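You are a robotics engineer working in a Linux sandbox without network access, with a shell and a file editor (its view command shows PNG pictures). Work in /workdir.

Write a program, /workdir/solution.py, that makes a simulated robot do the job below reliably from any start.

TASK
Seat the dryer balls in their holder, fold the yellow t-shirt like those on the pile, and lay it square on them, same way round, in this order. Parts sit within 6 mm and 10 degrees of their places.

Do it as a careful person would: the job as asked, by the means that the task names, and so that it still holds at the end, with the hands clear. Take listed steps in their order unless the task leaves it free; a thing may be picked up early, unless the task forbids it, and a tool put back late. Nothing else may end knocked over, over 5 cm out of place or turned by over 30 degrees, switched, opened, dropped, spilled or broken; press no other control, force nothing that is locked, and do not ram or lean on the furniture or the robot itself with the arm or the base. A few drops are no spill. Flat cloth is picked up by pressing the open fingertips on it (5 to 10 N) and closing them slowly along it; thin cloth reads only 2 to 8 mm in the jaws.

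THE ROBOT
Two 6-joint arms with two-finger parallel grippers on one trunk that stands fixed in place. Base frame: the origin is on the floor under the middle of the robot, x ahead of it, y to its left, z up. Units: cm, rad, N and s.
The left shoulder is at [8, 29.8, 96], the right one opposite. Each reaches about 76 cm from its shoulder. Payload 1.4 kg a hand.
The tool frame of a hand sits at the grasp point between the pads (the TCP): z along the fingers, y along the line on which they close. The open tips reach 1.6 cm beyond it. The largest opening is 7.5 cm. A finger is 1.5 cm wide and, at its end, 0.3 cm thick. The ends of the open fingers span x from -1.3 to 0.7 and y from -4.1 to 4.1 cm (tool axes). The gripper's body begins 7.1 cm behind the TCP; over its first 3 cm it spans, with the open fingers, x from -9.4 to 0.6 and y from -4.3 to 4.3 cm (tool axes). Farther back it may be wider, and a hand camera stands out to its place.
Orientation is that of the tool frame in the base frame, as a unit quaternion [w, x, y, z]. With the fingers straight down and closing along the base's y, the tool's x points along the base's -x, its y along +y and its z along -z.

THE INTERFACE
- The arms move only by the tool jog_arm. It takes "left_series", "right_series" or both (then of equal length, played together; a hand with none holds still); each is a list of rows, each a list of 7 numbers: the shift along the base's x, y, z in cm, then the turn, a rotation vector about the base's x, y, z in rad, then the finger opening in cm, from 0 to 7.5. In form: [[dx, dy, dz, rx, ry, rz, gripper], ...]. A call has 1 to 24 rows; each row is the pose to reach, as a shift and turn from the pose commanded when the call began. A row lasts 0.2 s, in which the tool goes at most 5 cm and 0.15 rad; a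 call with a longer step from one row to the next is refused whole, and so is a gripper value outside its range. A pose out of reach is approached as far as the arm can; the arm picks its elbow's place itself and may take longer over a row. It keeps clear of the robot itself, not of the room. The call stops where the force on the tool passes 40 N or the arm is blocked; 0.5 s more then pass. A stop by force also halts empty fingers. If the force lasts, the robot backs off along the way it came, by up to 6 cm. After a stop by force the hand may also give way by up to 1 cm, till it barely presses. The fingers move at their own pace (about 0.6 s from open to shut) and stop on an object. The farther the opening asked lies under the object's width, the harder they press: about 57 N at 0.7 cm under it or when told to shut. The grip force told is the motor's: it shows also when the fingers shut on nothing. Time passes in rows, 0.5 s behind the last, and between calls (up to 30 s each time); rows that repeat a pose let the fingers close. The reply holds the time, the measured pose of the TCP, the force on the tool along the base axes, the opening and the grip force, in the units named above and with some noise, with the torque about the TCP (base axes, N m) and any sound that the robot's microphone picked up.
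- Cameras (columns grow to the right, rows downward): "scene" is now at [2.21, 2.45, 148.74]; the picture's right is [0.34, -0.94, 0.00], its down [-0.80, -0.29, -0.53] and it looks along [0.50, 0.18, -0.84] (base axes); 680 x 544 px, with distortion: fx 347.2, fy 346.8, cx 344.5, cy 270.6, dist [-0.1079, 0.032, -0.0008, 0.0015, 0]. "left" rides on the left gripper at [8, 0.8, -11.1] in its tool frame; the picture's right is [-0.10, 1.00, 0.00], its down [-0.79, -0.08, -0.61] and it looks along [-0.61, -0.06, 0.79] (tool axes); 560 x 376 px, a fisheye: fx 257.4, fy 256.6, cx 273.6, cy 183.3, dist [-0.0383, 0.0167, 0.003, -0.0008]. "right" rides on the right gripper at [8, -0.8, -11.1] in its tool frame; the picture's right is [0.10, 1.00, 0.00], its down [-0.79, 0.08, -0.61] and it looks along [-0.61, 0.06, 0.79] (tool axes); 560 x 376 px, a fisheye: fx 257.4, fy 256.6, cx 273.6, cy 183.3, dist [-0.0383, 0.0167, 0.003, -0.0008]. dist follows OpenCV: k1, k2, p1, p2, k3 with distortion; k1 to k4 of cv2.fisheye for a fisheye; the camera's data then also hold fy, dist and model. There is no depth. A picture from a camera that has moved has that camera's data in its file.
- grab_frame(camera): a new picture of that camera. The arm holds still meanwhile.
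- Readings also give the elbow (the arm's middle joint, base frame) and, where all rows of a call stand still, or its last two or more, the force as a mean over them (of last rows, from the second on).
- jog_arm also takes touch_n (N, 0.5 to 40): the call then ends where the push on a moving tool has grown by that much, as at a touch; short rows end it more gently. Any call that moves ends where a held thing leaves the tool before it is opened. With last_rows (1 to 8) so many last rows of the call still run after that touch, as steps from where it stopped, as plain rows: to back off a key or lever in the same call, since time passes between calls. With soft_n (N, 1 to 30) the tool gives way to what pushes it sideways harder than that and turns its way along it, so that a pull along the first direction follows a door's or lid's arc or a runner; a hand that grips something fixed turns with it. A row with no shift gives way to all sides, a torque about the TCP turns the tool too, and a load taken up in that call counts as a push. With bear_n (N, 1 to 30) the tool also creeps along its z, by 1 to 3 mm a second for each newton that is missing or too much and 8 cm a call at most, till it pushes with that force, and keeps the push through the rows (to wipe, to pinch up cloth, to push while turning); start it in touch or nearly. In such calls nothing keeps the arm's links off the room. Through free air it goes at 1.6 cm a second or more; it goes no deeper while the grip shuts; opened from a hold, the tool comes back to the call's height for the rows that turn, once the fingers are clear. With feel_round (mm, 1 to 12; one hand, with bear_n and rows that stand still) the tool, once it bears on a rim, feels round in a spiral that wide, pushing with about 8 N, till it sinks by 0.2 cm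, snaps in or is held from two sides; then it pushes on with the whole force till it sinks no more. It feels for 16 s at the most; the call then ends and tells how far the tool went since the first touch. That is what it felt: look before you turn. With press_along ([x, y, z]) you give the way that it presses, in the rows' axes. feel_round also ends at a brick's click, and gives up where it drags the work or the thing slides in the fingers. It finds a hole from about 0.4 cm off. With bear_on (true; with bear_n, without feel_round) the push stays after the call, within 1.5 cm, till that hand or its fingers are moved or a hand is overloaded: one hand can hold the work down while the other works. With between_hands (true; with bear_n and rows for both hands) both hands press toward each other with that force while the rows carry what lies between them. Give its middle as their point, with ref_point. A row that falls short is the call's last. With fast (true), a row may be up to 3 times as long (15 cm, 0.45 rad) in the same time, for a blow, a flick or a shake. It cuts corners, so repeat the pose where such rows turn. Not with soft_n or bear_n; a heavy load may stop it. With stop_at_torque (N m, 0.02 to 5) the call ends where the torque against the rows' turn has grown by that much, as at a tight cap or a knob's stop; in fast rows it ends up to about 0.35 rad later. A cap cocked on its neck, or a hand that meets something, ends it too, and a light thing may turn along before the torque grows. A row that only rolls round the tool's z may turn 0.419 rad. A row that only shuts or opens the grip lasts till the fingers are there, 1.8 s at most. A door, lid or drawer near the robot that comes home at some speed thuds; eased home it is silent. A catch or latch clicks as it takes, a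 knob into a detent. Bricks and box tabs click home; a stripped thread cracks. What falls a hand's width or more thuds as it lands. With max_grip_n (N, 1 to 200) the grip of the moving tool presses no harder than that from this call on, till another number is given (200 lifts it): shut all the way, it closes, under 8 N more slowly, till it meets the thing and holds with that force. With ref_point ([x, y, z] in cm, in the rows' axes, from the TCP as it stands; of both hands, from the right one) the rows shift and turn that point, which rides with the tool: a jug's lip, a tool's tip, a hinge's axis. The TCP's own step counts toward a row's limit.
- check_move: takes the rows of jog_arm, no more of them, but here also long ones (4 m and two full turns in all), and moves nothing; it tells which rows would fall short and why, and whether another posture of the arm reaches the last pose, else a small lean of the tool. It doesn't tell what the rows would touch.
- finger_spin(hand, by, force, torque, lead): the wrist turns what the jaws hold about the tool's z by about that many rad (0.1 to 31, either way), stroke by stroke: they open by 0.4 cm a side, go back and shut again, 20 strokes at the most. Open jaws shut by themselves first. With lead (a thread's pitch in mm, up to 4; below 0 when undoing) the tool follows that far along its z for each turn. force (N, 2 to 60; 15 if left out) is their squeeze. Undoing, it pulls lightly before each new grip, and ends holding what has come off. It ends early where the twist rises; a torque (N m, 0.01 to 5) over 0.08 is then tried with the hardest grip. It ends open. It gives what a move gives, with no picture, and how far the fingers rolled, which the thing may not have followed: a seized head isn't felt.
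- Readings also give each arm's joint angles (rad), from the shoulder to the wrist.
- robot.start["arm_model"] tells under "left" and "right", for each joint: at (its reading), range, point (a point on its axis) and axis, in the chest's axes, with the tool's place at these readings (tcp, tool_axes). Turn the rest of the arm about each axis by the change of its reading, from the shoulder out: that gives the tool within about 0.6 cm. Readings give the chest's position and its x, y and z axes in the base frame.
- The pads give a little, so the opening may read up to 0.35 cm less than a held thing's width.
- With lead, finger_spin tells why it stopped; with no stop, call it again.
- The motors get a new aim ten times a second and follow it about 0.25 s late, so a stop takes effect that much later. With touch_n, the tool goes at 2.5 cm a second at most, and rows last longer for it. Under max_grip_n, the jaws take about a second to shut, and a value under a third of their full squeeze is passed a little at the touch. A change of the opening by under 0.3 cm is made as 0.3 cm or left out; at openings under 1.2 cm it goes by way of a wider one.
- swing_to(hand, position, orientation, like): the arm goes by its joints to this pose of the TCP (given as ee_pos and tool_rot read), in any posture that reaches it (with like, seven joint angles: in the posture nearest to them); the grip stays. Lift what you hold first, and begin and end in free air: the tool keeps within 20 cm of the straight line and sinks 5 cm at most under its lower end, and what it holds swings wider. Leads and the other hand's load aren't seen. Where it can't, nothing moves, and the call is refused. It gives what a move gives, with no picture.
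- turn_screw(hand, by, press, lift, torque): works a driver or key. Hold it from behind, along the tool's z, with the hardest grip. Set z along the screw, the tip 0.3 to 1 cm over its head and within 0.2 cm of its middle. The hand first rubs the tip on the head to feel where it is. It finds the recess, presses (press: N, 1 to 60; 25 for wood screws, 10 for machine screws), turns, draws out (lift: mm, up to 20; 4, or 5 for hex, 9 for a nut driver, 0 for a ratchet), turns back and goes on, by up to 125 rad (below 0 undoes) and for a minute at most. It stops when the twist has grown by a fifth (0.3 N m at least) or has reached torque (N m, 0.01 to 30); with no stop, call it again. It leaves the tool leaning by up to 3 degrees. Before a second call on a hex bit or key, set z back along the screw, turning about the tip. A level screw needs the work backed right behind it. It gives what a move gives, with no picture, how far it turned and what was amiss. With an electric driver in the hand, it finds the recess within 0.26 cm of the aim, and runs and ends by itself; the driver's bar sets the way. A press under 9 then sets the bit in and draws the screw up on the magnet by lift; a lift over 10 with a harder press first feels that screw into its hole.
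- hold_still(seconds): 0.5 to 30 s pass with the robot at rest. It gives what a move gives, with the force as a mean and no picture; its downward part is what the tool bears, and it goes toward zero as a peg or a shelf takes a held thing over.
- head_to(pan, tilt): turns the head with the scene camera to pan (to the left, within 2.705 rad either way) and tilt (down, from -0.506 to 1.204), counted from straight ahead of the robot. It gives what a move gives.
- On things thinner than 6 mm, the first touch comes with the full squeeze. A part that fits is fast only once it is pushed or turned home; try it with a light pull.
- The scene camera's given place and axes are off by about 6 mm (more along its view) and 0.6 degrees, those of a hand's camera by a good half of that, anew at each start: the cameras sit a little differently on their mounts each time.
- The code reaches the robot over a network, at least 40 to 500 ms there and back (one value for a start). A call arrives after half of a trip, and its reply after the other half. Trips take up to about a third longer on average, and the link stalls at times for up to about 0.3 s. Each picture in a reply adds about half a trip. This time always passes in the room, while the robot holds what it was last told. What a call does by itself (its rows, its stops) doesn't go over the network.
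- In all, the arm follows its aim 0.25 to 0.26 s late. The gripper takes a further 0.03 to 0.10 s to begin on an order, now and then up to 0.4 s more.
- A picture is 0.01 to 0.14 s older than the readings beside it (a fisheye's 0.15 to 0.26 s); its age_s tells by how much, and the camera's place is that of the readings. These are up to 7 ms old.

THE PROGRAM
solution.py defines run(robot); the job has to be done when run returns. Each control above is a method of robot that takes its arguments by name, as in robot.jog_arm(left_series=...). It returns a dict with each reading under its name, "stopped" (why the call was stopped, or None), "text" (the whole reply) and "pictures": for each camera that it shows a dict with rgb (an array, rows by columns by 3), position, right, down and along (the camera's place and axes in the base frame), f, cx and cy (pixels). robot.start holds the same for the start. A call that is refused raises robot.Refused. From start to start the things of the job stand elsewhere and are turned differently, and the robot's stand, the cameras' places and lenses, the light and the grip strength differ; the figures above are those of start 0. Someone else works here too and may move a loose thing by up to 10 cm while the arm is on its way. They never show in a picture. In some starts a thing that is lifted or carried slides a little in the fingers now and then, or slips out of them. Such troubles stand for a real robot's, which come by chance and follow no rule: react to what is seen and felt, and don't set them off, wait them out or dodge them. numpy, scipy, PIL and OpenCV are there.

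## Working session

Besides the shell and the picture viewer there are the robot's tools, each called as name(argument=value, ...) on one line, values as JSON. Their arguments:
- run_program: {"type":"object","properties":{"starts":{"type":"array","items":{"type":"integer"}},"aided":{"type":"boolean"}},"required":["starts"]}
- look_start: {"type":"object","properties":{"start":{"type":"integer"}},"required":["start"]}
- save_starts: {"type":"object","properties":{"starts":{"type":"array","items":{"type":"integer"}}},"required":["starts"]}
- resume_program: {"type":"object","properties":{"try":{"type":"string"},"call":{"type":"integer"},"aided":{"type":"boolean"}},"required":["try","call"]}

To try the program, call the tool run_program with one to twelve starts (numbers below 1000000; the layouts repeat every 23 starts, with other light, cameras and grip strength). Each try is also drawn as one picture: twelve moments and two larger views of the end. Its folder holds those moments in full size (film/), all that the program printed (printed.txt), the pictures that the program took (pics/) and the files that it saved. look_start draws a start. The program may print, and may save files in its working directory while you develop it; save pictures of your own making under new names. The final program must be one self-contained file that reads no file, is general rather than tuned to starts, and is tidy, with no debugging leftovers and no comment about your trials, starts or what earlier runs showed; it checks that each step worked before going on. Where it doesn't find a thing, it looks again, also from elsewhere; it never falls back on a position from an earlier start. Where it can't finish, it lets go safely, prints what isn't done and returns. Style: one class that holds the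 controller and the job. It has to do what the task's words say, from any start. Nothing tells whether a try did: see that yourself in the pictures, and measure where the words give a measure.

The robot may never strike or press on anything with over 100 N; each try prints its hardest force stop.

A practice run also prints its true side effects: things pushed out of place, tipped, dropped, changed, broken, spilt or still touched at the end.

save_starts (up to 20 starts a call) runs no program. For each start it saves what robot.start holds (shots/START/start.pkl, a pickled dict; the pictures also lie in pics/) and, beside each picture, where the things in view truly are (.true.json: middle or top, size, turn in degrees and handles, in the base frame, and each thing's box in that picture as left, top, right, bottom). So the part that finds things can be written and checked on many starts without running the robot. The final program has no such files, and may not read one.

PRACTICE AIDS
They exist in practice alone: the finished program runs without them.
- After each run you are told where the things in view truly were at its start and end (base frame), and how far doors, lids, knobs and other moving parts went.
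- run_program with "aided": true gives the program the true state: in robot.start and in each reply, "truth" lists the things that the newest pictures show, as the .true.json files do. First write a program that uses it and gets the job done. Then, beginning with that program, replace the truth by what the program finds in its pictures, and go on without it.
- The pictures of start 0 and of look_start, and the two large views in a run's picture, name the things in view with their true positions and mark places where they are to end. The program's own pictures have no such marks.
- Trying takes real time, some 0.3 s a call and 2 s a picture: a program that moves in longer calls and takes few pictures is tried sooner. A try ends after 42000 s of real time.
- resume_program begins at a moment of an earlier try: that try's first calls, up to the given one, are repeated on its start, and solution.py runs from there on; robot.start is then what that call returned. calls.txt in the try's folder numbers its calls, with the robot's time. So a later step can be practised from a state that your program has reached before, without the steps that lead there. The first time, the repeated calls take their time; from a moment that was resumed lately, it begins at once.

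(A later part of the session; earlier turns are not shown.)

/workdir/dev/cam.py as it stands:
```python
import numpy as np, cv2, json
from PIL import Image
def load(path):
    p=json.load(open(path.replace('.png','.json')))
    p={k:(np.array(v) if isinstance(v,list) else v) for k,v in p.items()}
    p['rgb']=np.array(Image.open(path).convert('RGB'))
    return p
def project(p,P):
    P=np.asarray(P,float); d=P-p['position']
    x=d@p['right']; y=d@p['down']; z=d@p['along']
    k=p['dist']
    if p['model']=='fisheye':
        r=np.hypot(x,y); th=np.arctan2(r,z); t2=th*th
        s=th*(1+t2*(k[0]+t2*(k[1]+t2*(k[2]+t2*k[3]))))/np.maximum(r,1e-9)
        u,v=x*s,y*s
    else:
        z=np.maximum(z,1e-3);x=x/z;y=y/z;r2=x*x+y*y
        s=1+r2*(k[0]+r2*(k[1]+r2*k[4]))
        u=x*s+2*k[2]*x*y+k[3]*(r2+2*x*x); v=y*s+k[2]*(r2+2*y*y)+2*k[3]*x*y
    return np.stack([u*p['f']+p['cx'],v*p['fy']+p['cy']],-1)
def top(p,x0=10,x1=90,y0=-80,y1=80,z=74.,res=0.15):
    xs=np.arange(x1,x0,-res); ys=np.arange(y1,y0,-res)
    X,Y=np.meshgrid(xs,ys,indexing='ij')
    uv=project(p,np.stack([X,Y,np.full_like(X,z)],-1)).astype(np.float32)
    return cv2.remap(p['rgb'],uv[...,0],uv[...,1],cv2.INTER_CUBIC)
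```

```bash
cd /workdir; cat src/c_see.py
```

```text
    # ------------------------------------------------------------------ seeing

    def look(self):
        """A new picture from the scene camera."""
        reply = self.robot.grab_frame(camera='scene')
        self.scene = develop(reply['pictures']['scene'])
        self.things = reply.get('truth') or []  #DBG
        if time.time() - self.t0 > 8400: raise RuntimeError('time')  #DBG

    def look_from(self, hand):
        """A new picture from a hand's camera, with the gripper and the lens's rim blanked out."""
        picture = self.robot.grab_frame(camera=hand)['pictures'][hand]
        rot, half = self.rot(hand), self.opening(hand) / 2
        tcp = self.tip(hand) - rot.apply(TIP)
        hidden = cv2.dilate((picture['rgb'].max(2) < 8).astype(np.uint8), np.ones((9, 9)))
        hidden[250:] = 1
        for side in (1, -1):
            finger = [(x, side * (half + y), 2.0) for x in (-1, 0.6) for y in (-0.45, 0.7)]
            finger += [(x, side * (half + y), -5) for x in (-3, 0.8) for y in (-0.4, 3.4)]
            corners = project(picture, tcp + rot.apply(finger)).astype(np.int32)
            cv2.fillConvexPoly(hidden, cv2.convexHull(corners), 1)
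        return develop(picture, hidden > 0)

    def search(self, finder, what):
        """What finder makes of the scene; where it finds nothing, the head turns and looks again."""
        found = finder()
        for pan in (0.0, -0.45, 0.45):
            if found is not None:
                break
            self.park(*HANDS)
            self.now = self.robot.head_to(pan=pan, tilt=HEAD_TILT)
            self.look()
            found = finder()
            self.now = self.robot.head_to(pan=0.0, tilt=HEAD_TILT)
        if found is None:
            raise RuntimeError(f'I cannot find {what}')
        return found

    def search_beside(self, hand, finder, what):
        """Searches for a thing that the hand may hide. It moves aside only then: a wall may be near."""
        found = finder()
        if hand not in self.wide and (found is None or SIDE[hand] * found.centre[1] > 38):
            self.wide.add(hand)
            self.park(hand)
            self.look()
            found = None
        return found or self.search(finder, what)

    def find_table(self):
        """The x of the table's front edge."""
        colour, xy = from_above(self.scene, 'colour', (12, -25), (55, 25), TABLE, 0.2)
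        light = np.median(np.nan_to_num(colour[..., 2], nan=-2), axis=1)
        rise = (light[6:] - light[:-6]) * (light[6:] > -0.3)
        return xy[rise.argmax() + 3, 0, 0] if rise.max() > 0.3 else None

    def patches(self, layer, z, gap):
        """The patches of one colour on the table, each as its points, the largest first."""
        values, xy = from_above(self.scene, layer, (self.edge - 1, -95),
                                (self.edge + TABLE_DEPTH, 85), z, 0.25)
        mask = ndimage.binary_opening(values > 0.5)
        labels, count = ndimage.label(ndimage.binary_dilation(mask, iterations=gap))
        return sorted((xy[mask & (labels == k + 1)] for k in range(count)), key=len, reverse=True)

    @staticmethod
    def fit_pose(score, centre, yaw, span, turn):
        """The centre and yaw near the given ones that score best, found from coarse to fine."""
        for half, step, swing in ((span, 0.4, turn), (0.4, 0.1, turn / 5)):
            centres = centre + grid(half, step)
            yaws = yaw + np.linspace(-swing, swing, 9)
            scores = np.array([score(centres, y) for y in yaws])
            i, j = np.unravel_index(scores.argmax(), scores.shape)
            centre, yaw = centres[j], yaws[i]
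        return SimpleNamespace(centre=centre, yaw=yaw, score=scores.max())

    @staticmethod
    def contrast(picture, layer, centres, yaw, points, normals, z, width=0.3):
        """For each centre, how much more of the layer lies inside each edge point than outside."""
        sides = []
        for offset in (-width, width):
            xy = centres[:, None] + placed(points + offset * normals, 0, yaw)
            sides.append(sample(picture, layer, level(xy, z)))
        return sides[0] - sides[1]

    def fit_holder(self, picture, centre, yaw, span, turn):
        """The holder's pose, by its outline and the rims of its empty cups."""
        long, wide = HOLDER_HALF
        edge = [((a, s * wide), (0, s)) for s in (1, -1) for a in np.linspace(-9.3, 9.3, 14)]
        edge += [((s * long, b), (s, 0)) for s in (1, -1) for b in np.linspace(-3, 3, 8)]
        points, normals = np.array(edge, float).transpose(1, 0, 2)
        sight = picture['position'][:2] - placed(points, centre, yaw)
        z = np.where((placed(normals, 0, yaw) * sight).sum(1) > 0, TABLE, HOLDER_TOP)
        spokes = np.array([toward(a) for a in range(0, 360, 24)] * 3)
        rims = spokes * CUP_RADIUS + np.repeat(CUPS, 15, axis=0)

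        def score(centres, angle):
            outline = self.contrast(picture, 'wood', centres, angle, points, normals, z)
            cups = self.contrast(picture, 'colour', centres, angle, rims, spokes, HOLDER_TOP)
            shade = np.clip(-cups[..., 2], -0.1, 0.4) * (abs(cups[..., 0]) < 0.12)
            return (np.nansum(outline, 1) + np.nansum(shade, 1)) / len(points)

        return self.fit_pose(score, centre, yaw, span, turn)

    def find_holder(self):
        fits = []
        for points in self.patches('wood', HOLDER_TOP, 5):
            if 40 < len(points) / 16 < 260:
                axis = np.linalg.eigh(np.cov(points.T))[1][:, 1]
                fits.append(self.fit_holder(self.scene, points.mean(0), heading(axis), 3.2, 10))
        best = max(fits, key=lambda fit: fit.score, default=None)
        if best is None or best.score < 0.3:
            return None
        best.cups = placed(CUPS, best.centre, best.yaw)
        wood = sample(self.scene, 'wood', level(best.cups[:, None] + grid(1, 0.5), SEATED_Z))
        best.empty = [k for k in range(len(CUPS)) if wood[k].mean() > 0.5]
        return best

    def holder_in_view(self, picture):
        """The holder as the left hand's camera sees it, or None if it is not where it stood."""
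        centre = self.holder.centre + self.shift_of('left')
        best = max((self.fit_holder(picture, start, self.holder.yaw, 3.2, 8)
                    for start in placed(CUPS, centre, self.holder.yaw)),
                   key=lambda fit: fit.score - 0.03 * norm(fit.centre - centre))
        note('  holder seen', best.centre - centre, best.yaw - self.holder.yaw, best.score)  #DBG
        return best if best.score > 0.2 and norm(best.centre - centre) < 3.2 else None

    def find_pile(self):
        """The pose of the pile's top shirt; its yaw points to the collar."""
        patches = self.patches('red', PILE_TOP - 1.1, 3)
        if not patches or len(patches[0]) / 16 < 200:
            return None
        points, directions = along_line(FOLDED_OUTLINE + [(a, -b) for a, b in FOLDED_OUTLINE[-2::-1]])
        normals = directions[:, ::-1] * (1, -1)
        spokes = np.array([toward(a) for a in range(120, 241, 15)])

        def score(centres, angle):
            outline = self.contrast(self.scene, 'red', centres, angle, points, normals, PILE_TOP - 1.1, 0.4)
            neck = self.contrast(self.scene, 'colour', centres, angle, vec(8, 0) + 4.2 * spokes, spokes,
                                 PILE_TOP - 1.1, 0.7)
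            shade = np.clip(-neck[..., 0] - neck[..., 2], -0.12, 0.12)
            return np.nansum(outline, 1) / len(points) + 1.5 * np.nansum(shade, 1) / len(spokes)

        best = max((self.fit_pose(score, patches[0].mean(0), yaw, 1.6, 15) for yaw in range(0, 360, 30)),
                   key=lambda fit: fit.score)
        best.yaw = wrap(best.yaw)
        return best if best.score > 0.5 else None

    @staticmethod
    def roundness(picture, centres, band=0.14, full=0.3):
        """For each centre, how well a grey ball there explains the picture (0 to 1)."""
        sight = unit(centres - picture['position'])
        first = unit(np.cross(sight, [0, 1, 0]))
        angles = np.linspace(0, 2 * np.pi, 20, endpoint=False)[:, None]
        ring = first[:, None] * np.cos(angles) + np.cross(sight, first)[:, None] * np.sin(angles)
        core, inner, outer = (sample(picture, 'colour', centres[:, None] + ring * k * BALL_RADIUS)
                              for k in (0.55, 1 - band, 1 + band))
        step = np.minimum(norm(outer - inner) / full, 1) - 0.3 * np.minimum(norm(inner - core) / 0.6, 1)
        grey = (norm(inner[..., :2]) < 0.17) & (core[..., 2] > -1.6) & (inner[..., 2] < 0)
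        return np.where(np.isnan(step), 0.25, step * grey).mean(1)

    def find_loose_balls(self):
        """The middles of the balls that lie on the table, at most one for each empty cup."""
        colour, xy = from_above(self.scene, 'colour', (self.edge, -85),
                                (self.edge + TABLE_DEPTH, 85), BALL_Z, 0.4)
        shade = colour[..., 2]
        spots = xy[(norm(colour[..., :2]) < 0.15) & (shade < -0.15) & (shade > -1.2)]
        spots = spots[norm(spots[:, None] - self.holder.cups).min(1) > 3]
        scores = self.roundness(self.scene, level(spots, BALL_Z))
        balls = []
        self.ball_scores = []  #DBG
        while len(balls) < len(self.holder.empty) and scores.max(initial=0) > (0.76 if balls else 0.55):
            near = level(spots[scores.argmax()] + grid(0.4, 0.1), BALL_Z)
            fine = self.roundness(self.scene, near)
            weight = np.maximum(fine - fine.max() + 0.05, 0)
            balls.append(weight @ near / weight.sum())
            self.ball_scores.append(round(float(scores.max()), 2))  #DBG
            scores[norm(spots - balls[-1][:2]) < 4] = 0
        self.ball_rest = scores.max(initial=0)  #DBG
        return balls or None

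    def ball_in_view(self, picture, place):
        """The middle of a ball near the place, by its direction and apparent size; or None."""
        spots = place + level(grid(3.6, 0.3), 0)
        scores = self.roundness(picture, spots)
        if scores.max() < 0.5:
            note('  no ball', scores.max())  #DBG
            return None
        rays = spots[scores.argmax()] + level(grid(0.6, 0.1), 0) - picture['position']
        centres = (picture['position'] + rays * np.linspace(0.9, 1.1, 17)[:, None, None]).reshape(-1, 3)
        best = centres[self.roundness(picture, centres, 0.04, 0.6).argmax()]
        note('  ball seen', spots[scores.argmax()] - place, scores.max(), 'fine', best - place)  #DBG
        return best

    def find_shirt(self, z=TABLE + 0.4):
        """The yellow shirt as it appears on the level z: points, outline, area and depth map."""
        step, low = 0.2, vec(self.edge - 8, -90)
        values, xy = from_above(self.scene, 'yellow', low, (self.edge + TABLE_DEPTH + 4, 60), z, step)
        mask = cv2.morphologyEx((values > 0.5).astype(np.uint8), cv2.MORPH_OPEN, np.ones((3, 3)))
        contours = cv2.findContours(mask, cv2.RETR_EXTERNAL, cv2.CHAIN_APPROX_NONE)[0]
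        contour = max(contours, key=cv2.contourArea, default=None)
        if contour is None or cv2.contourArea(contour) * step ** 2 < 100:
            return None
        mask = cv2.drawContours(mask * 0, [contour], -1, 1, -1) > 0
        depth = (ndimage.distance_transform_edt(mask) - ndimage.distance_transform_edt(~mask)) * step
        return SimpleNamespace(points=xy[mask], outline=low + contour[:, 0, ::-1] * step, z=z, low=low,
                               step=step, xy=xy, depth=depth, area=mask.sum() * step ** 2)

    def look_at_shirt(self, z=TABLE + 0.4):
        self.look()
        self.shirt = self.search(lambda: self.find_shirt(z), 'the yellow t-shirt')
        note('LOOK', self.now['t'], round(time.time() - self.t0), 'area', round(self.shirt.area), [{k: v for k, v in t.items() if k not in ('box', 'name')} for t in self.things if 'yellow' in t['name'] or ('red' in t['name'] and z > PILE_TOP)])  #DBG

    def depth_in_shirt(self, points):
        """How far inside the shirt's outline the points lie (below zero: outside)."""
        cells = np.moveaxis((points - self.shirt.low) / self.shirt.step, -1, 0)
        return ndimage.map_coordinates(self.shirt.depth, cells, order=1, mode='nearest')

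    def seen_shift(self, hand):
        """How far from its place in the scene picture a touching hand's camera sees the shirt's edge."""
        picture, tip, guess = self.look_from(hand), self.tip(hand), self.shift_of(hand)
        yellow, xy = from_above(picture, 'yellow', tip[:2] - 6.5, tip[:2] + 6.5, tip[2], 0.1)
        colour = sample(picture, 'colour', level(xy, tip[2]))
        lit = (colour[..., 2] > -1.3) | (colour[..., 0] > colour[..., 1] + 0.4)
        cloth = ndimage.binary_opening(yellow > 0.5)
        bare = ndimage.binary_opening((yellow < 0.5) & lit, iterations=2)
        edge = xy[cloth & ndimage.binary_dilation(bare, iterations=2) & (norm(xy - tip[:2]) < 6.5)]
        if len(edge) < 40:
            note('  shift', hand, 'no edge')  #DBG
            return None
        offsets = grid(3, 0.1)
        misfit = abs(self.depth_in_shirt(edge[::len(edge) // 60 + 1] - guess - offsets[:, None]) - 0.2)
        cost = np.minimum(misfit, 0.8).mean(1) + 0.025 * (offsets ** 2).sum(1)
        note('  shift', hand, guess, '+', offsets[cost.argmin()], 'n', len(edge), 'cost', cost.min())  #DBG
        return guess + offsets[cost.argmin()] if cost.min() < 0.45 else None

    def inside(self, point, depth):
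        """The nearest point that lies that deep inside the shirt's outline, and clear of other things."""
        deep = self.shirt.xy[self.shirt.depth > min(depth, self.shirt.depth.max() / 2)]
        hindrance = np.maximum(0, 3.5 - self.room(deep)) + np.maximum(0, self.edge + 1.5 - deep[:, 0])
        return deep[(norm(deep - point) + 5 * hindrance * (self.shirt.z < PILE_TOP)).argmin()]

    @staticmethod
    def outermost(points, direction, band=0.4):
        """The middle of those points that reach farthest in the direction."""
        extent = points @ unit(direction)
        return points[extent > extent.max() - band].mean(0)

    def heap_ends(self):
        """The heap's two protruding ends: a pointed one (sleeve) and a blunt one (collar)."""
        centre = self.shirt.points.mean(0)
        rays = self.shirt.outline - centre
        angles = np.round(heading(rays.T)).astype(int) % 360
        radius = np.zeros(360)
        np.maximum.at(radius, angles, norm(rays))
        radius = ndimage.maximum_filter1d(radius, 3, mode='wrap')
        pointed, blunt = (ndimage.gaussian_filter1d(radius, s, mode='wrap') for s in (3, 7))
        blunt -= 0.5 * ndimage.gaussian_filter1d(radius, 25, mode='wrap')
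        collar, gap = max(itertools.product(range(360), range(110, 150)),
                          key=lambda c: blunt[c[0]] + pointed[c[0] - c[1]])
        return [centre + toward(a) * radius[a] for a in (collar - gap, collar)]

    def axis_frame(self):
        """Axes of a shirt that lies straight: a runs from the middle of the hem to that of the collar."""
        frame = SimpleNamespace(origin=self.shirt.points.mean(0), yaw=180.0)
        for _ in range(2):
            outline = self.in_frame(frame, self.shirt.outline)
            sides = [(outline[side * outline[:, 1] > 2], side) for side in (1, -1)]
            hem = np.mean([self.outermost(half, vec(-1, 0.7 * side), 0.3) for half, side in sides], 0)
            neck = np.mean([self.outermost(half, vec(1, 0.2 * side), 0.3) for half, side in sides], 0)
            frame.origin, frame.yaw = placed(hem, frame.origin, frame.yaw), frame.yaw + heading(neck - hem)
        a, b = self.in_frame(frame, self.shirt.points).T
        frame.origin = placed((self.hem_line(a, b), 0), frame.origin, frame.yaw)
        frame.length = a.max() - 0.2 - self.hem_line(a, b)
        note('  axis', frame.origin, frame.yaw, 'L', frame.length, [(a, round(float(self.side_edge(frame, 'left', a - 1, a + 1)), 1), round(float(self.side_edge(frame, 'right', a - 1, a + 1)), 1)) for a in (2, 8, 14, 20, 26, 31)])  #DBG
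        return frame

    @staticmethod
    def hem_line(a, b):
        """Where the middle of the hem lies among points of the shirt."""
        middle = a[abs(b) < 4]
        return np.percentile(middle, 0.5) - 0.15 if len(middle) else 0.0

    def shirt_frame(self, yaw=180.0):
        """Axes of the shirt: a runs from the middle of the hem to the collar, b across it."""
        points, best = self.shirt.points, None
        for angle in yaw + np.arange(-30, 31.0):
            a, b = points @ toward(angle), points @ perp(toward(angle))
            hem = np.percentile(a, 0.5) - 0.15
            body = b[a < hem + 16]
            low, high = np.percentile(body, [0.7, 99.3]) + vec(-0.15, 0.15)
            fill = len(body) * self.shirt.step ** 2 / (16 * (high - low))
            if best is None or fill > best.fill:
                best = SimpleNamespace(origin=placed((hem, (low + high) / 2), 0, angle), yaw=angle,
                                       width=high - low, length=a.max() - 0.2 - hem, fill=fill)
        note('  frame', best.origin, best.yaw, 'W', best.width, 'L', best.length, 'fill', best.fill)  #DBG
        return best

    @staticmethod
    def in_frame(frame, points):
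        return placed(points - frame.origin, 0, -frame.yaw)

    def yellow_in(self, frame):
        """Looks, and returns a and b of all that is yellow, though an arm may cut the shirt in parts."""
        self.look()
        yellow, xy = from_above(self.scene, 'yellow', frame.origin - (45, 32), frame.origin + (10, 32),
                                TABLE + 0.6, 0.2)
        return self.in_frame(frame, xy[ndimage.binary_opening(yellow > 0.5)]).T

    def body_frame(self, sides):
        """Axes of the spread shirt, fitted to its outline on these sides; misfit tells how well."""
        half = np.concatenate([along_line(line)[0] for line in BODY_OUTLINE]) - (18, 0)
        points = np.concatenate([half * (1, -SIDE[side]) for side in sides])
        guess = self.axis_frame()
        middle = placed((18, 0), guess.origin, guess.yaw)
        points = points[placed(points, middle, guess.yaw)[:, 0] > self.edge + 0.5]

        def fitted(long, wide):
            def score(centres, yaw):
                depths = self.depth_in_shirt(centres[:, None] + placed(points * (long, wide), 0, yaw))
                return -np.minimum(abs(depths), 1.5).mean(1)

            fit = self.fit_pose(score, middle, guess.yaw, 4, 10)
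            return SimpleNamespace(origin=placed((-18 * long, 0), fit.centre, fit.yaw), yaw=fit.yaw,
                                   misfit=-fit.score)

        scales = itertools.product((0.985, 1.01, 1.035), (1.0, 1.03, 1.06) if len(sides) == 2 else (1.02,))
        frame = min(itertools.starmap(fitted, scales), key=lambda fit: fit.misfit)
        note('  body', frame.origin, frame.yaw, 'misfit', frame.misfit)  #DBG
        return frame

    def packet_frame(self, yaw):
        """The rectangle round the folded shirt, its yaw within 45 degrees of the given one."""
        rays = (self.shirt.points - self.shirt.points.mean(0)) @ (1, 1j)
        yaw += (np.degrees(np.angle((rays ** 4).sum())) / 4 - yaw) % 90 - 45  # its corners set this phase
        local = placed(self.shirt.points, 0, -yaw)
        length, width = np.ptp(local, axis=0)
        centre = placed(np.percentile(local, (1.5, 98.5), axis=0).mean(0), 0, yaw)
        note('  packet', centre, yaw, 'L', length, 'W', width, 'fill', self.shirt.area / length / width)  #DBG
        return SimpleNamespace(origin=centre, yaw=yaw, length=length, width=width)
```

```bash
cd /workdir; grep -n -E "STOPPED|STROKE|SIDE|fold edge|more|excess|edges|WATCH|PULL|RESULT|HALF|DRAG" runs/050_start522/log.txt | cut -c1-260
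```

```text
20:  STOPPED 63.1 stopped in row 5 (right hand): the force on the tool passed its limit at 40 N (the readings are from after the stop); the commanded pose is now the measured one [] [array([34.7,  8.9, 76.2])]
69:STROKE left extent 17.31 len 15
76:STROKE right extent 17.14 len 16
87:SIDE left left 1.88 12.5 6.5 r 59.32
88:SIDE left right 26.46 21.75 2.65 r 57.03
99:  fold edge [ 9.1  9.3  9.1  9.1  9.1  8.9  9.1  9.1  8.9  9.1  9.5  9.8 10.2 10.2] dragged 0.5 [array([36.8,  0.8, 77.3]), array([62.9,  2.5, 76.9])]
100:  more {'left': np.float64(1.4305950194227783), 'right': np.float64(1.8970987185629937)} {'left': 8.1, 'right': 8.7}
102:  fold edge [8.3 8.3 8.1 8.1 8.3 8.3 8.1 8.1 8.3 8.1 8.3 8.8 9.2 9.2] dragged 0.5 [array([36.8, -1.2, 77.1]), array([62.9,  1.2, 76.2])]
103:  more {'left': np.float64(0.0), 'right': np.float64(0.0)} {'left': 8.1, 'right': 8.7}
105:  edges [8.7 8.7 8.7 8.7 8.7 8.9 8.9 8.7 8.7 8.7 8.7 8.7 9.1 9.4 9.4 9.6] [13.7 13.5 13.3 15. ]
106:  excess {'left': np.float64(0.21417168890318727), 'right': np.float64(0.4586508945813854)}
111:SIDE right right 3.03 12.51 6.25 r 56.95
112:SIDE right left 28.53 14.99 5.35 r 55.71
123:  fold edge [ 6.1  4.4  3.1  0.8 -1.2 -1.2 -1.2 -1.2 -1.2 -1.2  8.1  7.6  7.1  5.9] dragged 1.21 [array([36.6, -7.9, 77.7]), array([ 61. , -10. ,  77.1])]
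124:  more {'right': np.float64(0.0), 'left': np.float64(0.0)} {'right': np.float64(7.778789340249832), 'left': np.float64(9.350715633122395)}
126:  edges [8.7 9.2 9.5 9.5 9.5 9.4 9.3 9.3 9.  8.3 8.  9.2 9.7 8.9 8.8 7.3] [7.4 7.3 7.  6.1]
127:  excess {'right': np.float64(0.583241475852974), 'left': np.float64(-0.8323672591093008)}
136:HALF left 36.75 pull 6.95 33.45 -6.17
137:HALF right 36.75 pull 6.95 34.15 5.03
157:DRAG [ 46.2 -12. ] [ 40.1 -54. ] turn -25.27 lift 14.5
165:WATCH [1.  5.5] 4.32 18.98 21.58
169:WATCH [-1.4  2.8] 1.54 21.1 22.05
173:WATCH [-2.2  2. ] 0.79 21.14 22.01
176:WATCH [-2.4  1.8] 1.4 21.74 22.57
177:RESULT [-2.4  1.8] 1.4 21.74 22.57
```

```bash
cd /workdir; python3 dev/sides.py 050_start522 050_start507; cat dev/resp.py
```

```text
import sys,glob,re,os
import numpy as np
np.set_printoptions(precision=2,suppress=True,linewidth=150)
num=lambda s:np.array(s.split(),float)
R=[];P=[];F=[]
for d in [d for r in sys.argv[1:] for d in sorted(glob.glob(f'/workdir/runs/{r}*'))]:
    log=open(d+'/log.txt').read()
    if 'DRAG' not in log: continue
    w=np.radians(float(re.findall(r'pile \[.*?\] (\S+)',log)[-1])); M=np.array([[np.cos(w),np.sin(w)],[-np.sin(w),np.cos(w)]]); U=np.array([[1,1],[1,-1]])/2**.5
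    L=log[log.rindex('DRAG'):].splitlines(); tip=prev=last=None; pull=None; name=os.path.basename(d)[9:]
    for l in L:
        if l.startswith('PULL'): pull=l.split()[1]
        if 'closed' in l and pull: prev=num(re.search(r'\[(.*?)\]',l)[1])
        if 'drawn' in l: tip=num(re.search(r'array\(\[(.*?)\]',l)[1].replace(',',' '))
        if l.startswith('WATCH'):
            m=re.match(r'WATCH \[(.*?)\] (\S+) (\S+) (\S+)',l); s=np.r_[U@num(m[1]),float(m[2])]
            if last is None: F.append((name,s,float(re.search(r'turn (\S+)',L[0])[1])))
            if last is not None and tip is not None and prev is not None:
                (P if pull else R).append((name,pull,last,U@M@(tip-prev)[:2],s-last))
            if tip is not None: prev=tip
            tip=None; last=s; pull=None
X=np.array([r[3] for r in R]); Y=np.array([r[4] for r in R]); S=np.array([r[2] for r in R])
for nm,A in (('du dv',X),('du dv 1',np.c_[X,np.ones(len(X))]),('du dv th*du',np.c_[X,X[:,0]*S[:,2]/57])):
    B=np.linalg.lstsq(A,Y,rcond=None)[0]; print(nm,len(X),'\n',B.T,(Y-A@B).std(0))
for p in P: print(p[0],p[1],'state',p[2],'move',p[3],'delta',p[4])
f=np.array([np.r_[x[1],x[2]] for x in F]); print('first',f.mean(0),f.std(0)); print(np.corrcoef(f.T))
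print(' '.join('%s:%.1f,%.1f,%.0f'%(x[0],*x[1]) for x in F))
```

View /tmp/a.png

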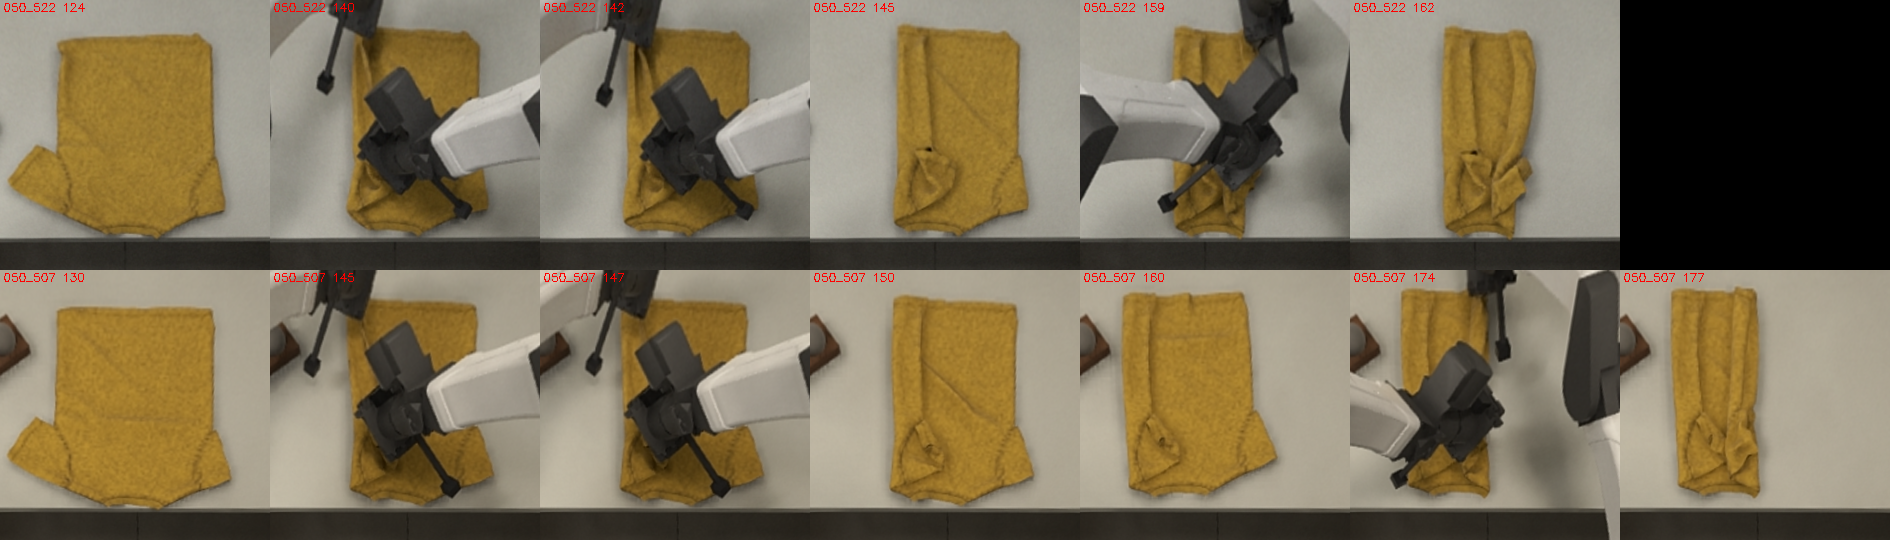

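```bash
cd /workdir; sed -n 10,34p runs/050_start522/log.txt | cut -c1-240; cat dev/sides.py; cat dev/tow.py
```

```text
  ball seen [ 0.  -0.6  0. ] 0.8 fine [-0.2 -0.2  0.6]
  at ball left [55.  13.  76.3] want [54.8 13.1 76.1] yaw 0.0 tilt 12.0 [1.0, 0.6, -0.1]
  holding 4.68 59.5
  holder seen [ 0.1 -0.9] 1.6 0.84
  down [49.5 32.5 77.5] want [49.6 32.4 76.4] tilt 0.0 [-2.0, 0.3, 6.9] 4.68
SURVEY 47.9 137 edge 26.2 holder [49.5 32.7] 58.77 0.69 pile [ 47.  -49.8] -24.0 1.07
BALL [ 40.3 -21.6  76.3] of 1 cups [0] [0.93] 0.63
  ball seen [ 0.6 -0.   0. ] 0.81 fine [0.7 0.2 0. ]
  at ball right [ 40.9 -21.   75.5] want [ 40.9 -20.9  75.4] yaw 15.0 tilt 0.0 [0.1, 0.6, 0.6]
  holding 4.83 49.7
  STOPPED 63.1 stopped in row 5 (right hand): the force on the tool passed its limit at 40 N (the readings are from after the stop); the commanded pose is now the measured one [] [array([34.7,  8.9, 76.2])]
  down [34.7  8.9 76.2] want [34.9  8.8 75.6] tilt 6.0 [-0.4, -1.0, -0.3] 4.83
SURVEY 70.4 210 edge 26.2 holder [49.4 32.7] 58.42 0.7 pile [ 46.9 -49.8] -24.0 1.08
BALL [35.   7.2 76.4] of 1 cups [0] [0.96] 0.61
  ball seen [0.3 0.3 0. ] 0.76 fine [0.3 0.2 0.4]
  at ball left [35.1  7.9 75.8] want [35.2  8.  75.9] yaw 0.0 tilt 0.0 [-0.7, 0.5, -0.2]
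  holding 4.83 50.0
  holder seen [-0.2 -0.9] 1.2 0.63
  down [46.  26.9 76.5] want [46.1 27.  76.4] tilt 0.0 [0.4, -0.1, 0.3] 4.83
SURVEY 90.6 277 edge 26.2 holder [49.4 32.4] 58.55 0.65 pile [ 46.9 -49.8] -24.0 1.08
LANE -2.0 gap 3.61 hem 63.0 edge 26.2 reach 58.99
LOOK 90.6 280 area 297 []
LOOK 90.6 283 area 292 []
HEAP [42.9 -7.4] turn 147.0 goal [41.7 -2. ]
LOOK 111.3 733 area 306 []
"""sides.py RUN_startS... : all scene pictures from the flat shirt to the strip"""
import sys,glob,os,re
sys.path.insert(0,'/workdir/dev')
from cam import *
S=int(os.environ.get('S',270)); D=float(os.environ.get('D',50)); C=int(os.environ.get('C',7)); rows=[]
for r in sys.argv[1:]:
    d=glob.glob(f'/workdir/runs/{r}*')[0]; log=open(d+'/log.txt').read()
    pre,post=log.split('SIDE',1); t0=float(re.findall(r'LOOK (\S+)',pre)[-1])
    o=re.findall(r'body \[ *(\S+) +(\S+?) *\]',pre)[-1]; x,y=float(o[0])-18,float(o[1])
    t1=float(re.findall(r'LOOK (\S+)',re.split('HALF|axis.*\n.*\nSLIDE',post)[0])[-1])
    ts=[float(l.split()[1]) for l in open(d+'/calls.txt') if 'grab_frame' in l]
    ps=sorted(p for p in glob.glob(d+'/pics/*.png') if not os.path.basename(p).startswith('000')); ts=ts[len(ts)-len(ps):]
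    ims=[]
    for t,p in zip(ts,ps):
        if 'scene' in p and t0-0.06<=t<=t1+1.2:
            im=top(load(p),x0=x-D/2,x1=x+D/2,y0=y-D/2,y1=y+D/2,res=D/S,z=74.5)[:S,:S].copy()
            cv2.putText(im,os.path.basename(d).replace('start','')+' '+os.path.basename(p)[:3],(3,11),0,0.38,(255,0,0),1); ims.append(im)
    ims=ims[:C]; rows.append(np.hstack(ims+[ims[0]*0]*(C-len(ims))))
Image.fromarray(np.vstack(rows)).save('/tmp/a.png')
"""tow.py RUN_startS...: all scene pictures after the packet, in the pile's frame"""
import sys,glob,os,re
sys.path.insert(0,'/workdir/dev')
from cam import *
S=int(os.environ.get('S',270)); D=44; C=7; rows=[]
for r in sys.argv[1:]:
    d=glob.glob(f'/workdir/runs/{r}*')[0]; log=open(d+'/log.txt').read()
    t,x,y,w=map(float,re.findall(r'SURVEY (\S+) .* pile \[\s*(\S+)\s+(\S+)\s*\] (\S+)',log)[-1])
    ts=[float(l.split()[1]) for l in open(d+'/calls.txt') if 'grab_frame' in l]
    ps=sorted(p for p in glob.glob(d+'/pics/*.png') if not os.path.basename(p).startswith('000')); ts=ts[len(ts)-len(ps):]
    ims=[]; last=-9
    for u,p in zip(ts,ps):
        if 'scene' in p and u>=t-0.1 and u-last>1.5:
            last=u; P=load(p); g=np.linspace(D/2,-D/2,S); A,B=np.meshgrid(g,g,indexing='ij'); c,s=np.cos(np.radians(w)),np.sin(np.radians(w))
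            uv=project(P,np.stack([x+A*c-B*s,y+A*s+B*c,A*0+79.3],-1)).astype(np.float32)
            im=cv2.remap(P['rgb'],uv[...,0],uv[...,1],cv2.INTER_CUBIC)
            k=S/D; cv2.rectangle(im,(int(S/2-8.7*k),int(S/2-9.5*k)),(int(S/2+8.7*k),int(S/2+9.5*k)),(0,0,255),1)
            cv2.putText(im,os.path.basename(d)[9:]+' t%d'%u,(3,11),0,0.4,(255,0,0),1); ims.append(im)
    rows.append(np.hstack((ims+[ims[0]*0]*C)[:C]))
Image.fromarray(np.vstack(rows)).save('/tmp/a.png')
```

```bash
cd /workdir; python3 dev/tow.py 050_start522 050_start507 050_start525 050_start521 050_start524; cp /tmp/a.png /tmp/b.png; S=300 C=4 python3 dev/packs.py 050; grep -h -B1 -A0 "^  down" runs/04[6-9]*/log.txt runs/050*/log.txt | grep -A1 holding | grep down | awk '{print}' | cut -c1-120 | head -50
```

```text
  down [35.5  0.6 76.2] want [35.5  0.4 75.5] tilt 0.0 [-0.8, -1.4, 0.3] 4.8
  down [39.5 -0.9 76.2] want [39.7 -1.3 75.5] tilt 0.0 [-1.5, -2.7, -0.2] 4.8
  down [39.6 -1.1 75.9] want [39.5 -1.3 75.5] tilt 0.0 [-2.4, -2.2, 0.4] 4.84
  down [29.8  1.8 75.8] want [29.7  1.7 75.5] tilt 0.0 [-0.3, 0.2, 4.8] 4.86
  down [33.7 -3.6 75.9] want [33.8 -3.7 75.5] tilt 0.0 [-0.5, -0.9, 0.6] 4.83
  down [34.1 -4.1 76.1] want [34.  -4.1 75.5] tilt 0.0 [-0.7, 0.7, 0.6] 4.83
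  down [33.9 -3.6 75.7] want [34.1 -3.7 75.5] tilt 0.0 [0.3, 0.1, 0.3] 4.87
  down [40.1  0.6 76. ] want [40.   0.5 75.5] tilt 0.0 [-2.1, -1.6, 0.3] 4.85
  down [34.9  9.9 76. ] want [34.9  9.7 75.6] tilt 6.0 [-0.7, -0.4, 2.1] 4.9
  down [39.3  3.7 76.4] want [39.2  3.6 75.6] tilt 3.0 [-0.2, -0.1, 3.8] 4.81
  down [38.8 -2.1 76.8] want [38.8 -2.  75.5] tilt 0.0 [-1.5, 0.3, 6.0] 4.21
  down [39.3  0.4 75.9] want [39.2  0.2 75.5] tilt 0.0 [0.7, 1.0, 0.3] 4.82
  down [39.6 -0.  75.9] want [39.6 -0.  75.5] tilt 0.0 [-0.1, -0.7, 0.2] 4.87
  down [29.6  2.5 76. ] want [29.5  2.4 75.5] tilt 0.0 [-0.1, -0.2, 4.1] 4.84
  down [34.2  0.8 76.4] want [34.1  0.6 75.5] tilt 0.0 [-2.1, -1.9, 3.4] 4.72
  down [29.4 -0.5 75.6] want [29.5 -0.2 75.5] tilt 0.0 [-0.9, -0.3, 0.1] 4.78
  down [34.4 -5.  75.7] want [34.3 -5.2 75.5] tilt 0.0 [1.5, 2.6, -1.2] 4.86
  down [33.5  0.2 76.3] want [33.6  0.1 75.5] tilt 0.0 [-0.5, 0.5, 3.5] 4.78
  down [39.3 -0.3 76.1] want [39.2 -0.4 75.5] tilt 0.0 [-0.5, -0.4, 1.2] 4.88
  down [39.  -0.  76.1] want [38.9 -0.1 75.5] tilt 0.0 [0.6, 0.6, 2.2] 4.85
  down [34.6  1.4 75.7] want [34.5  1.3 75.5] tilt 0.0 [-3.1, -0.8, 1.8] 4.86
  down [34.4  1.1 76.1] want [34.4  1.2 75.5] tilt 0.0 [0.0, 1.8, 0.3] 4.86
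  down [39.4  0.7 76. ] want [39.4  0.4 75.5] tilt 0.0 [-2.2, -2.1, 0.7] 4.9
  down [34.5 -2.9 75.7] want [34.4 -3.  75.5] tilt 0.0 [-0.1, 0.0, 0.0] 4.87
  down [34.4  0.3 75.8] want [34.4  0.3 75.5] tilt 0.0 [0.0, 0.4, 0.2] 4.8
  down [39.6  0.2 75.8] want [39.7  0.2 75.5] tilt 0.0 [0.2, 0.5, -0.7] 4.87
  down [34.6  8.5 76.4] want [34.7  8.2 75.6] tilt 3.0 [2.5, 2.5, 4.0] 4.88
  down [39.5  2.8 76.7] want [39.2  2.6 75.5] tilt 0.0 [-1.1, -0.9, 3.6] 4.34
  down [29.6 -0.8 76. ] want [29.6 -1.  75.5] tilt 0.0 [-2.2, -1.2, 2.7] 4.88
  down [39.2 -1.2 76.4] want [39.  -1.2 75.5] tilt 0.0 [-1.7, -0.8, 2.8] 4.48
  down [39.  -1.1 76.4] want [39.  -1.2 75.5] tilt 0.0 [-2.8, -1.9, 3.5] 4.37
  down [39.2  1.2 75.9] want [39.2  1.2 75.5] tilt 0.0 [-0.9, -1.1, 1.2] 4.82
  down [39.2  1.1 76.8] want [39.2  0.9 75.5] tilt 0.0 [2.0, 1.5, 5.2] 4.13
  down [29.7  1.6 75.6] want [29.9  1.5 75.5] tilt 0.0 [0.7, 0.3, 0.5] 4.81
  down [34.5  1.2 76.3] want [34.4  1.1 75.5] tilt 0.0 [-0.6, 0.0, 3.0] 4.81
  down [29.6  0.5 75.8] want [29.6  0.4 75.5] tilt 0.0 [0.0, 1.5, 3.0] 4.82
  down [26.  -0.8 76.5] want [26.  -0.9 75.5] tilt 0.0 [-1.4, -1.7, 6.8] 4.23
  down [35.4 -1.6 75.8] want [35.4 -1.8 75.5] tilt 0.0 [0.5, 0.6, -0.4] 4.85
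  down [39.6  1.2 75.7] want [39.5  1.1 75.5] tilt 0.0 [0.0, 0.1, 0.9] 4.86
  down [39.7  1.4 75.9] want [39.5  1.4 75.5] tilt 0.0 [-2.0, -1.3, 2.1] 4.83
  down [35.4  1.1 76.1] want [35.4  0.9 75.5] tilt 0.0 [-1.3, -1.3, 0.0] 4.9
  down [39.2  1.2 75.7] want [39.2  1.  75.5] tilt 0.0 [-0.4, 0.6, 0.1] 4.89
  down [34.6 -2.5 76. ] want [34.6 -2.8 75.5] tilt 0.0 [-0.1, 0.7, 3.1] 4.88
  down [33.9  0.  76. ] want [34.  -0.2 75.5] tilt 0.0 [0.4, 0.6, 0.8] 4.82
  down [39.6 -0.4 75.8] want [39.7 -0.3 75.5] tilt 0.0 [0.3, 0.3, 1.3] 4.83
  down [30.1  2.2 75.7] want [30.   2.  75.5] tilt 0.0 [-1.2, -1.1, -0.5] 4.9
  down [39.   4.3 76.3] want [38.9  4.3 75.6] tilt 3.0 [-0.9, -0.1, 3.7] 4.8
  down [29.  -1.4 76.5] want [29.  -1.4 75.5] tilt 0.0 [0.0, -0.9, 6.6] 4.56
```

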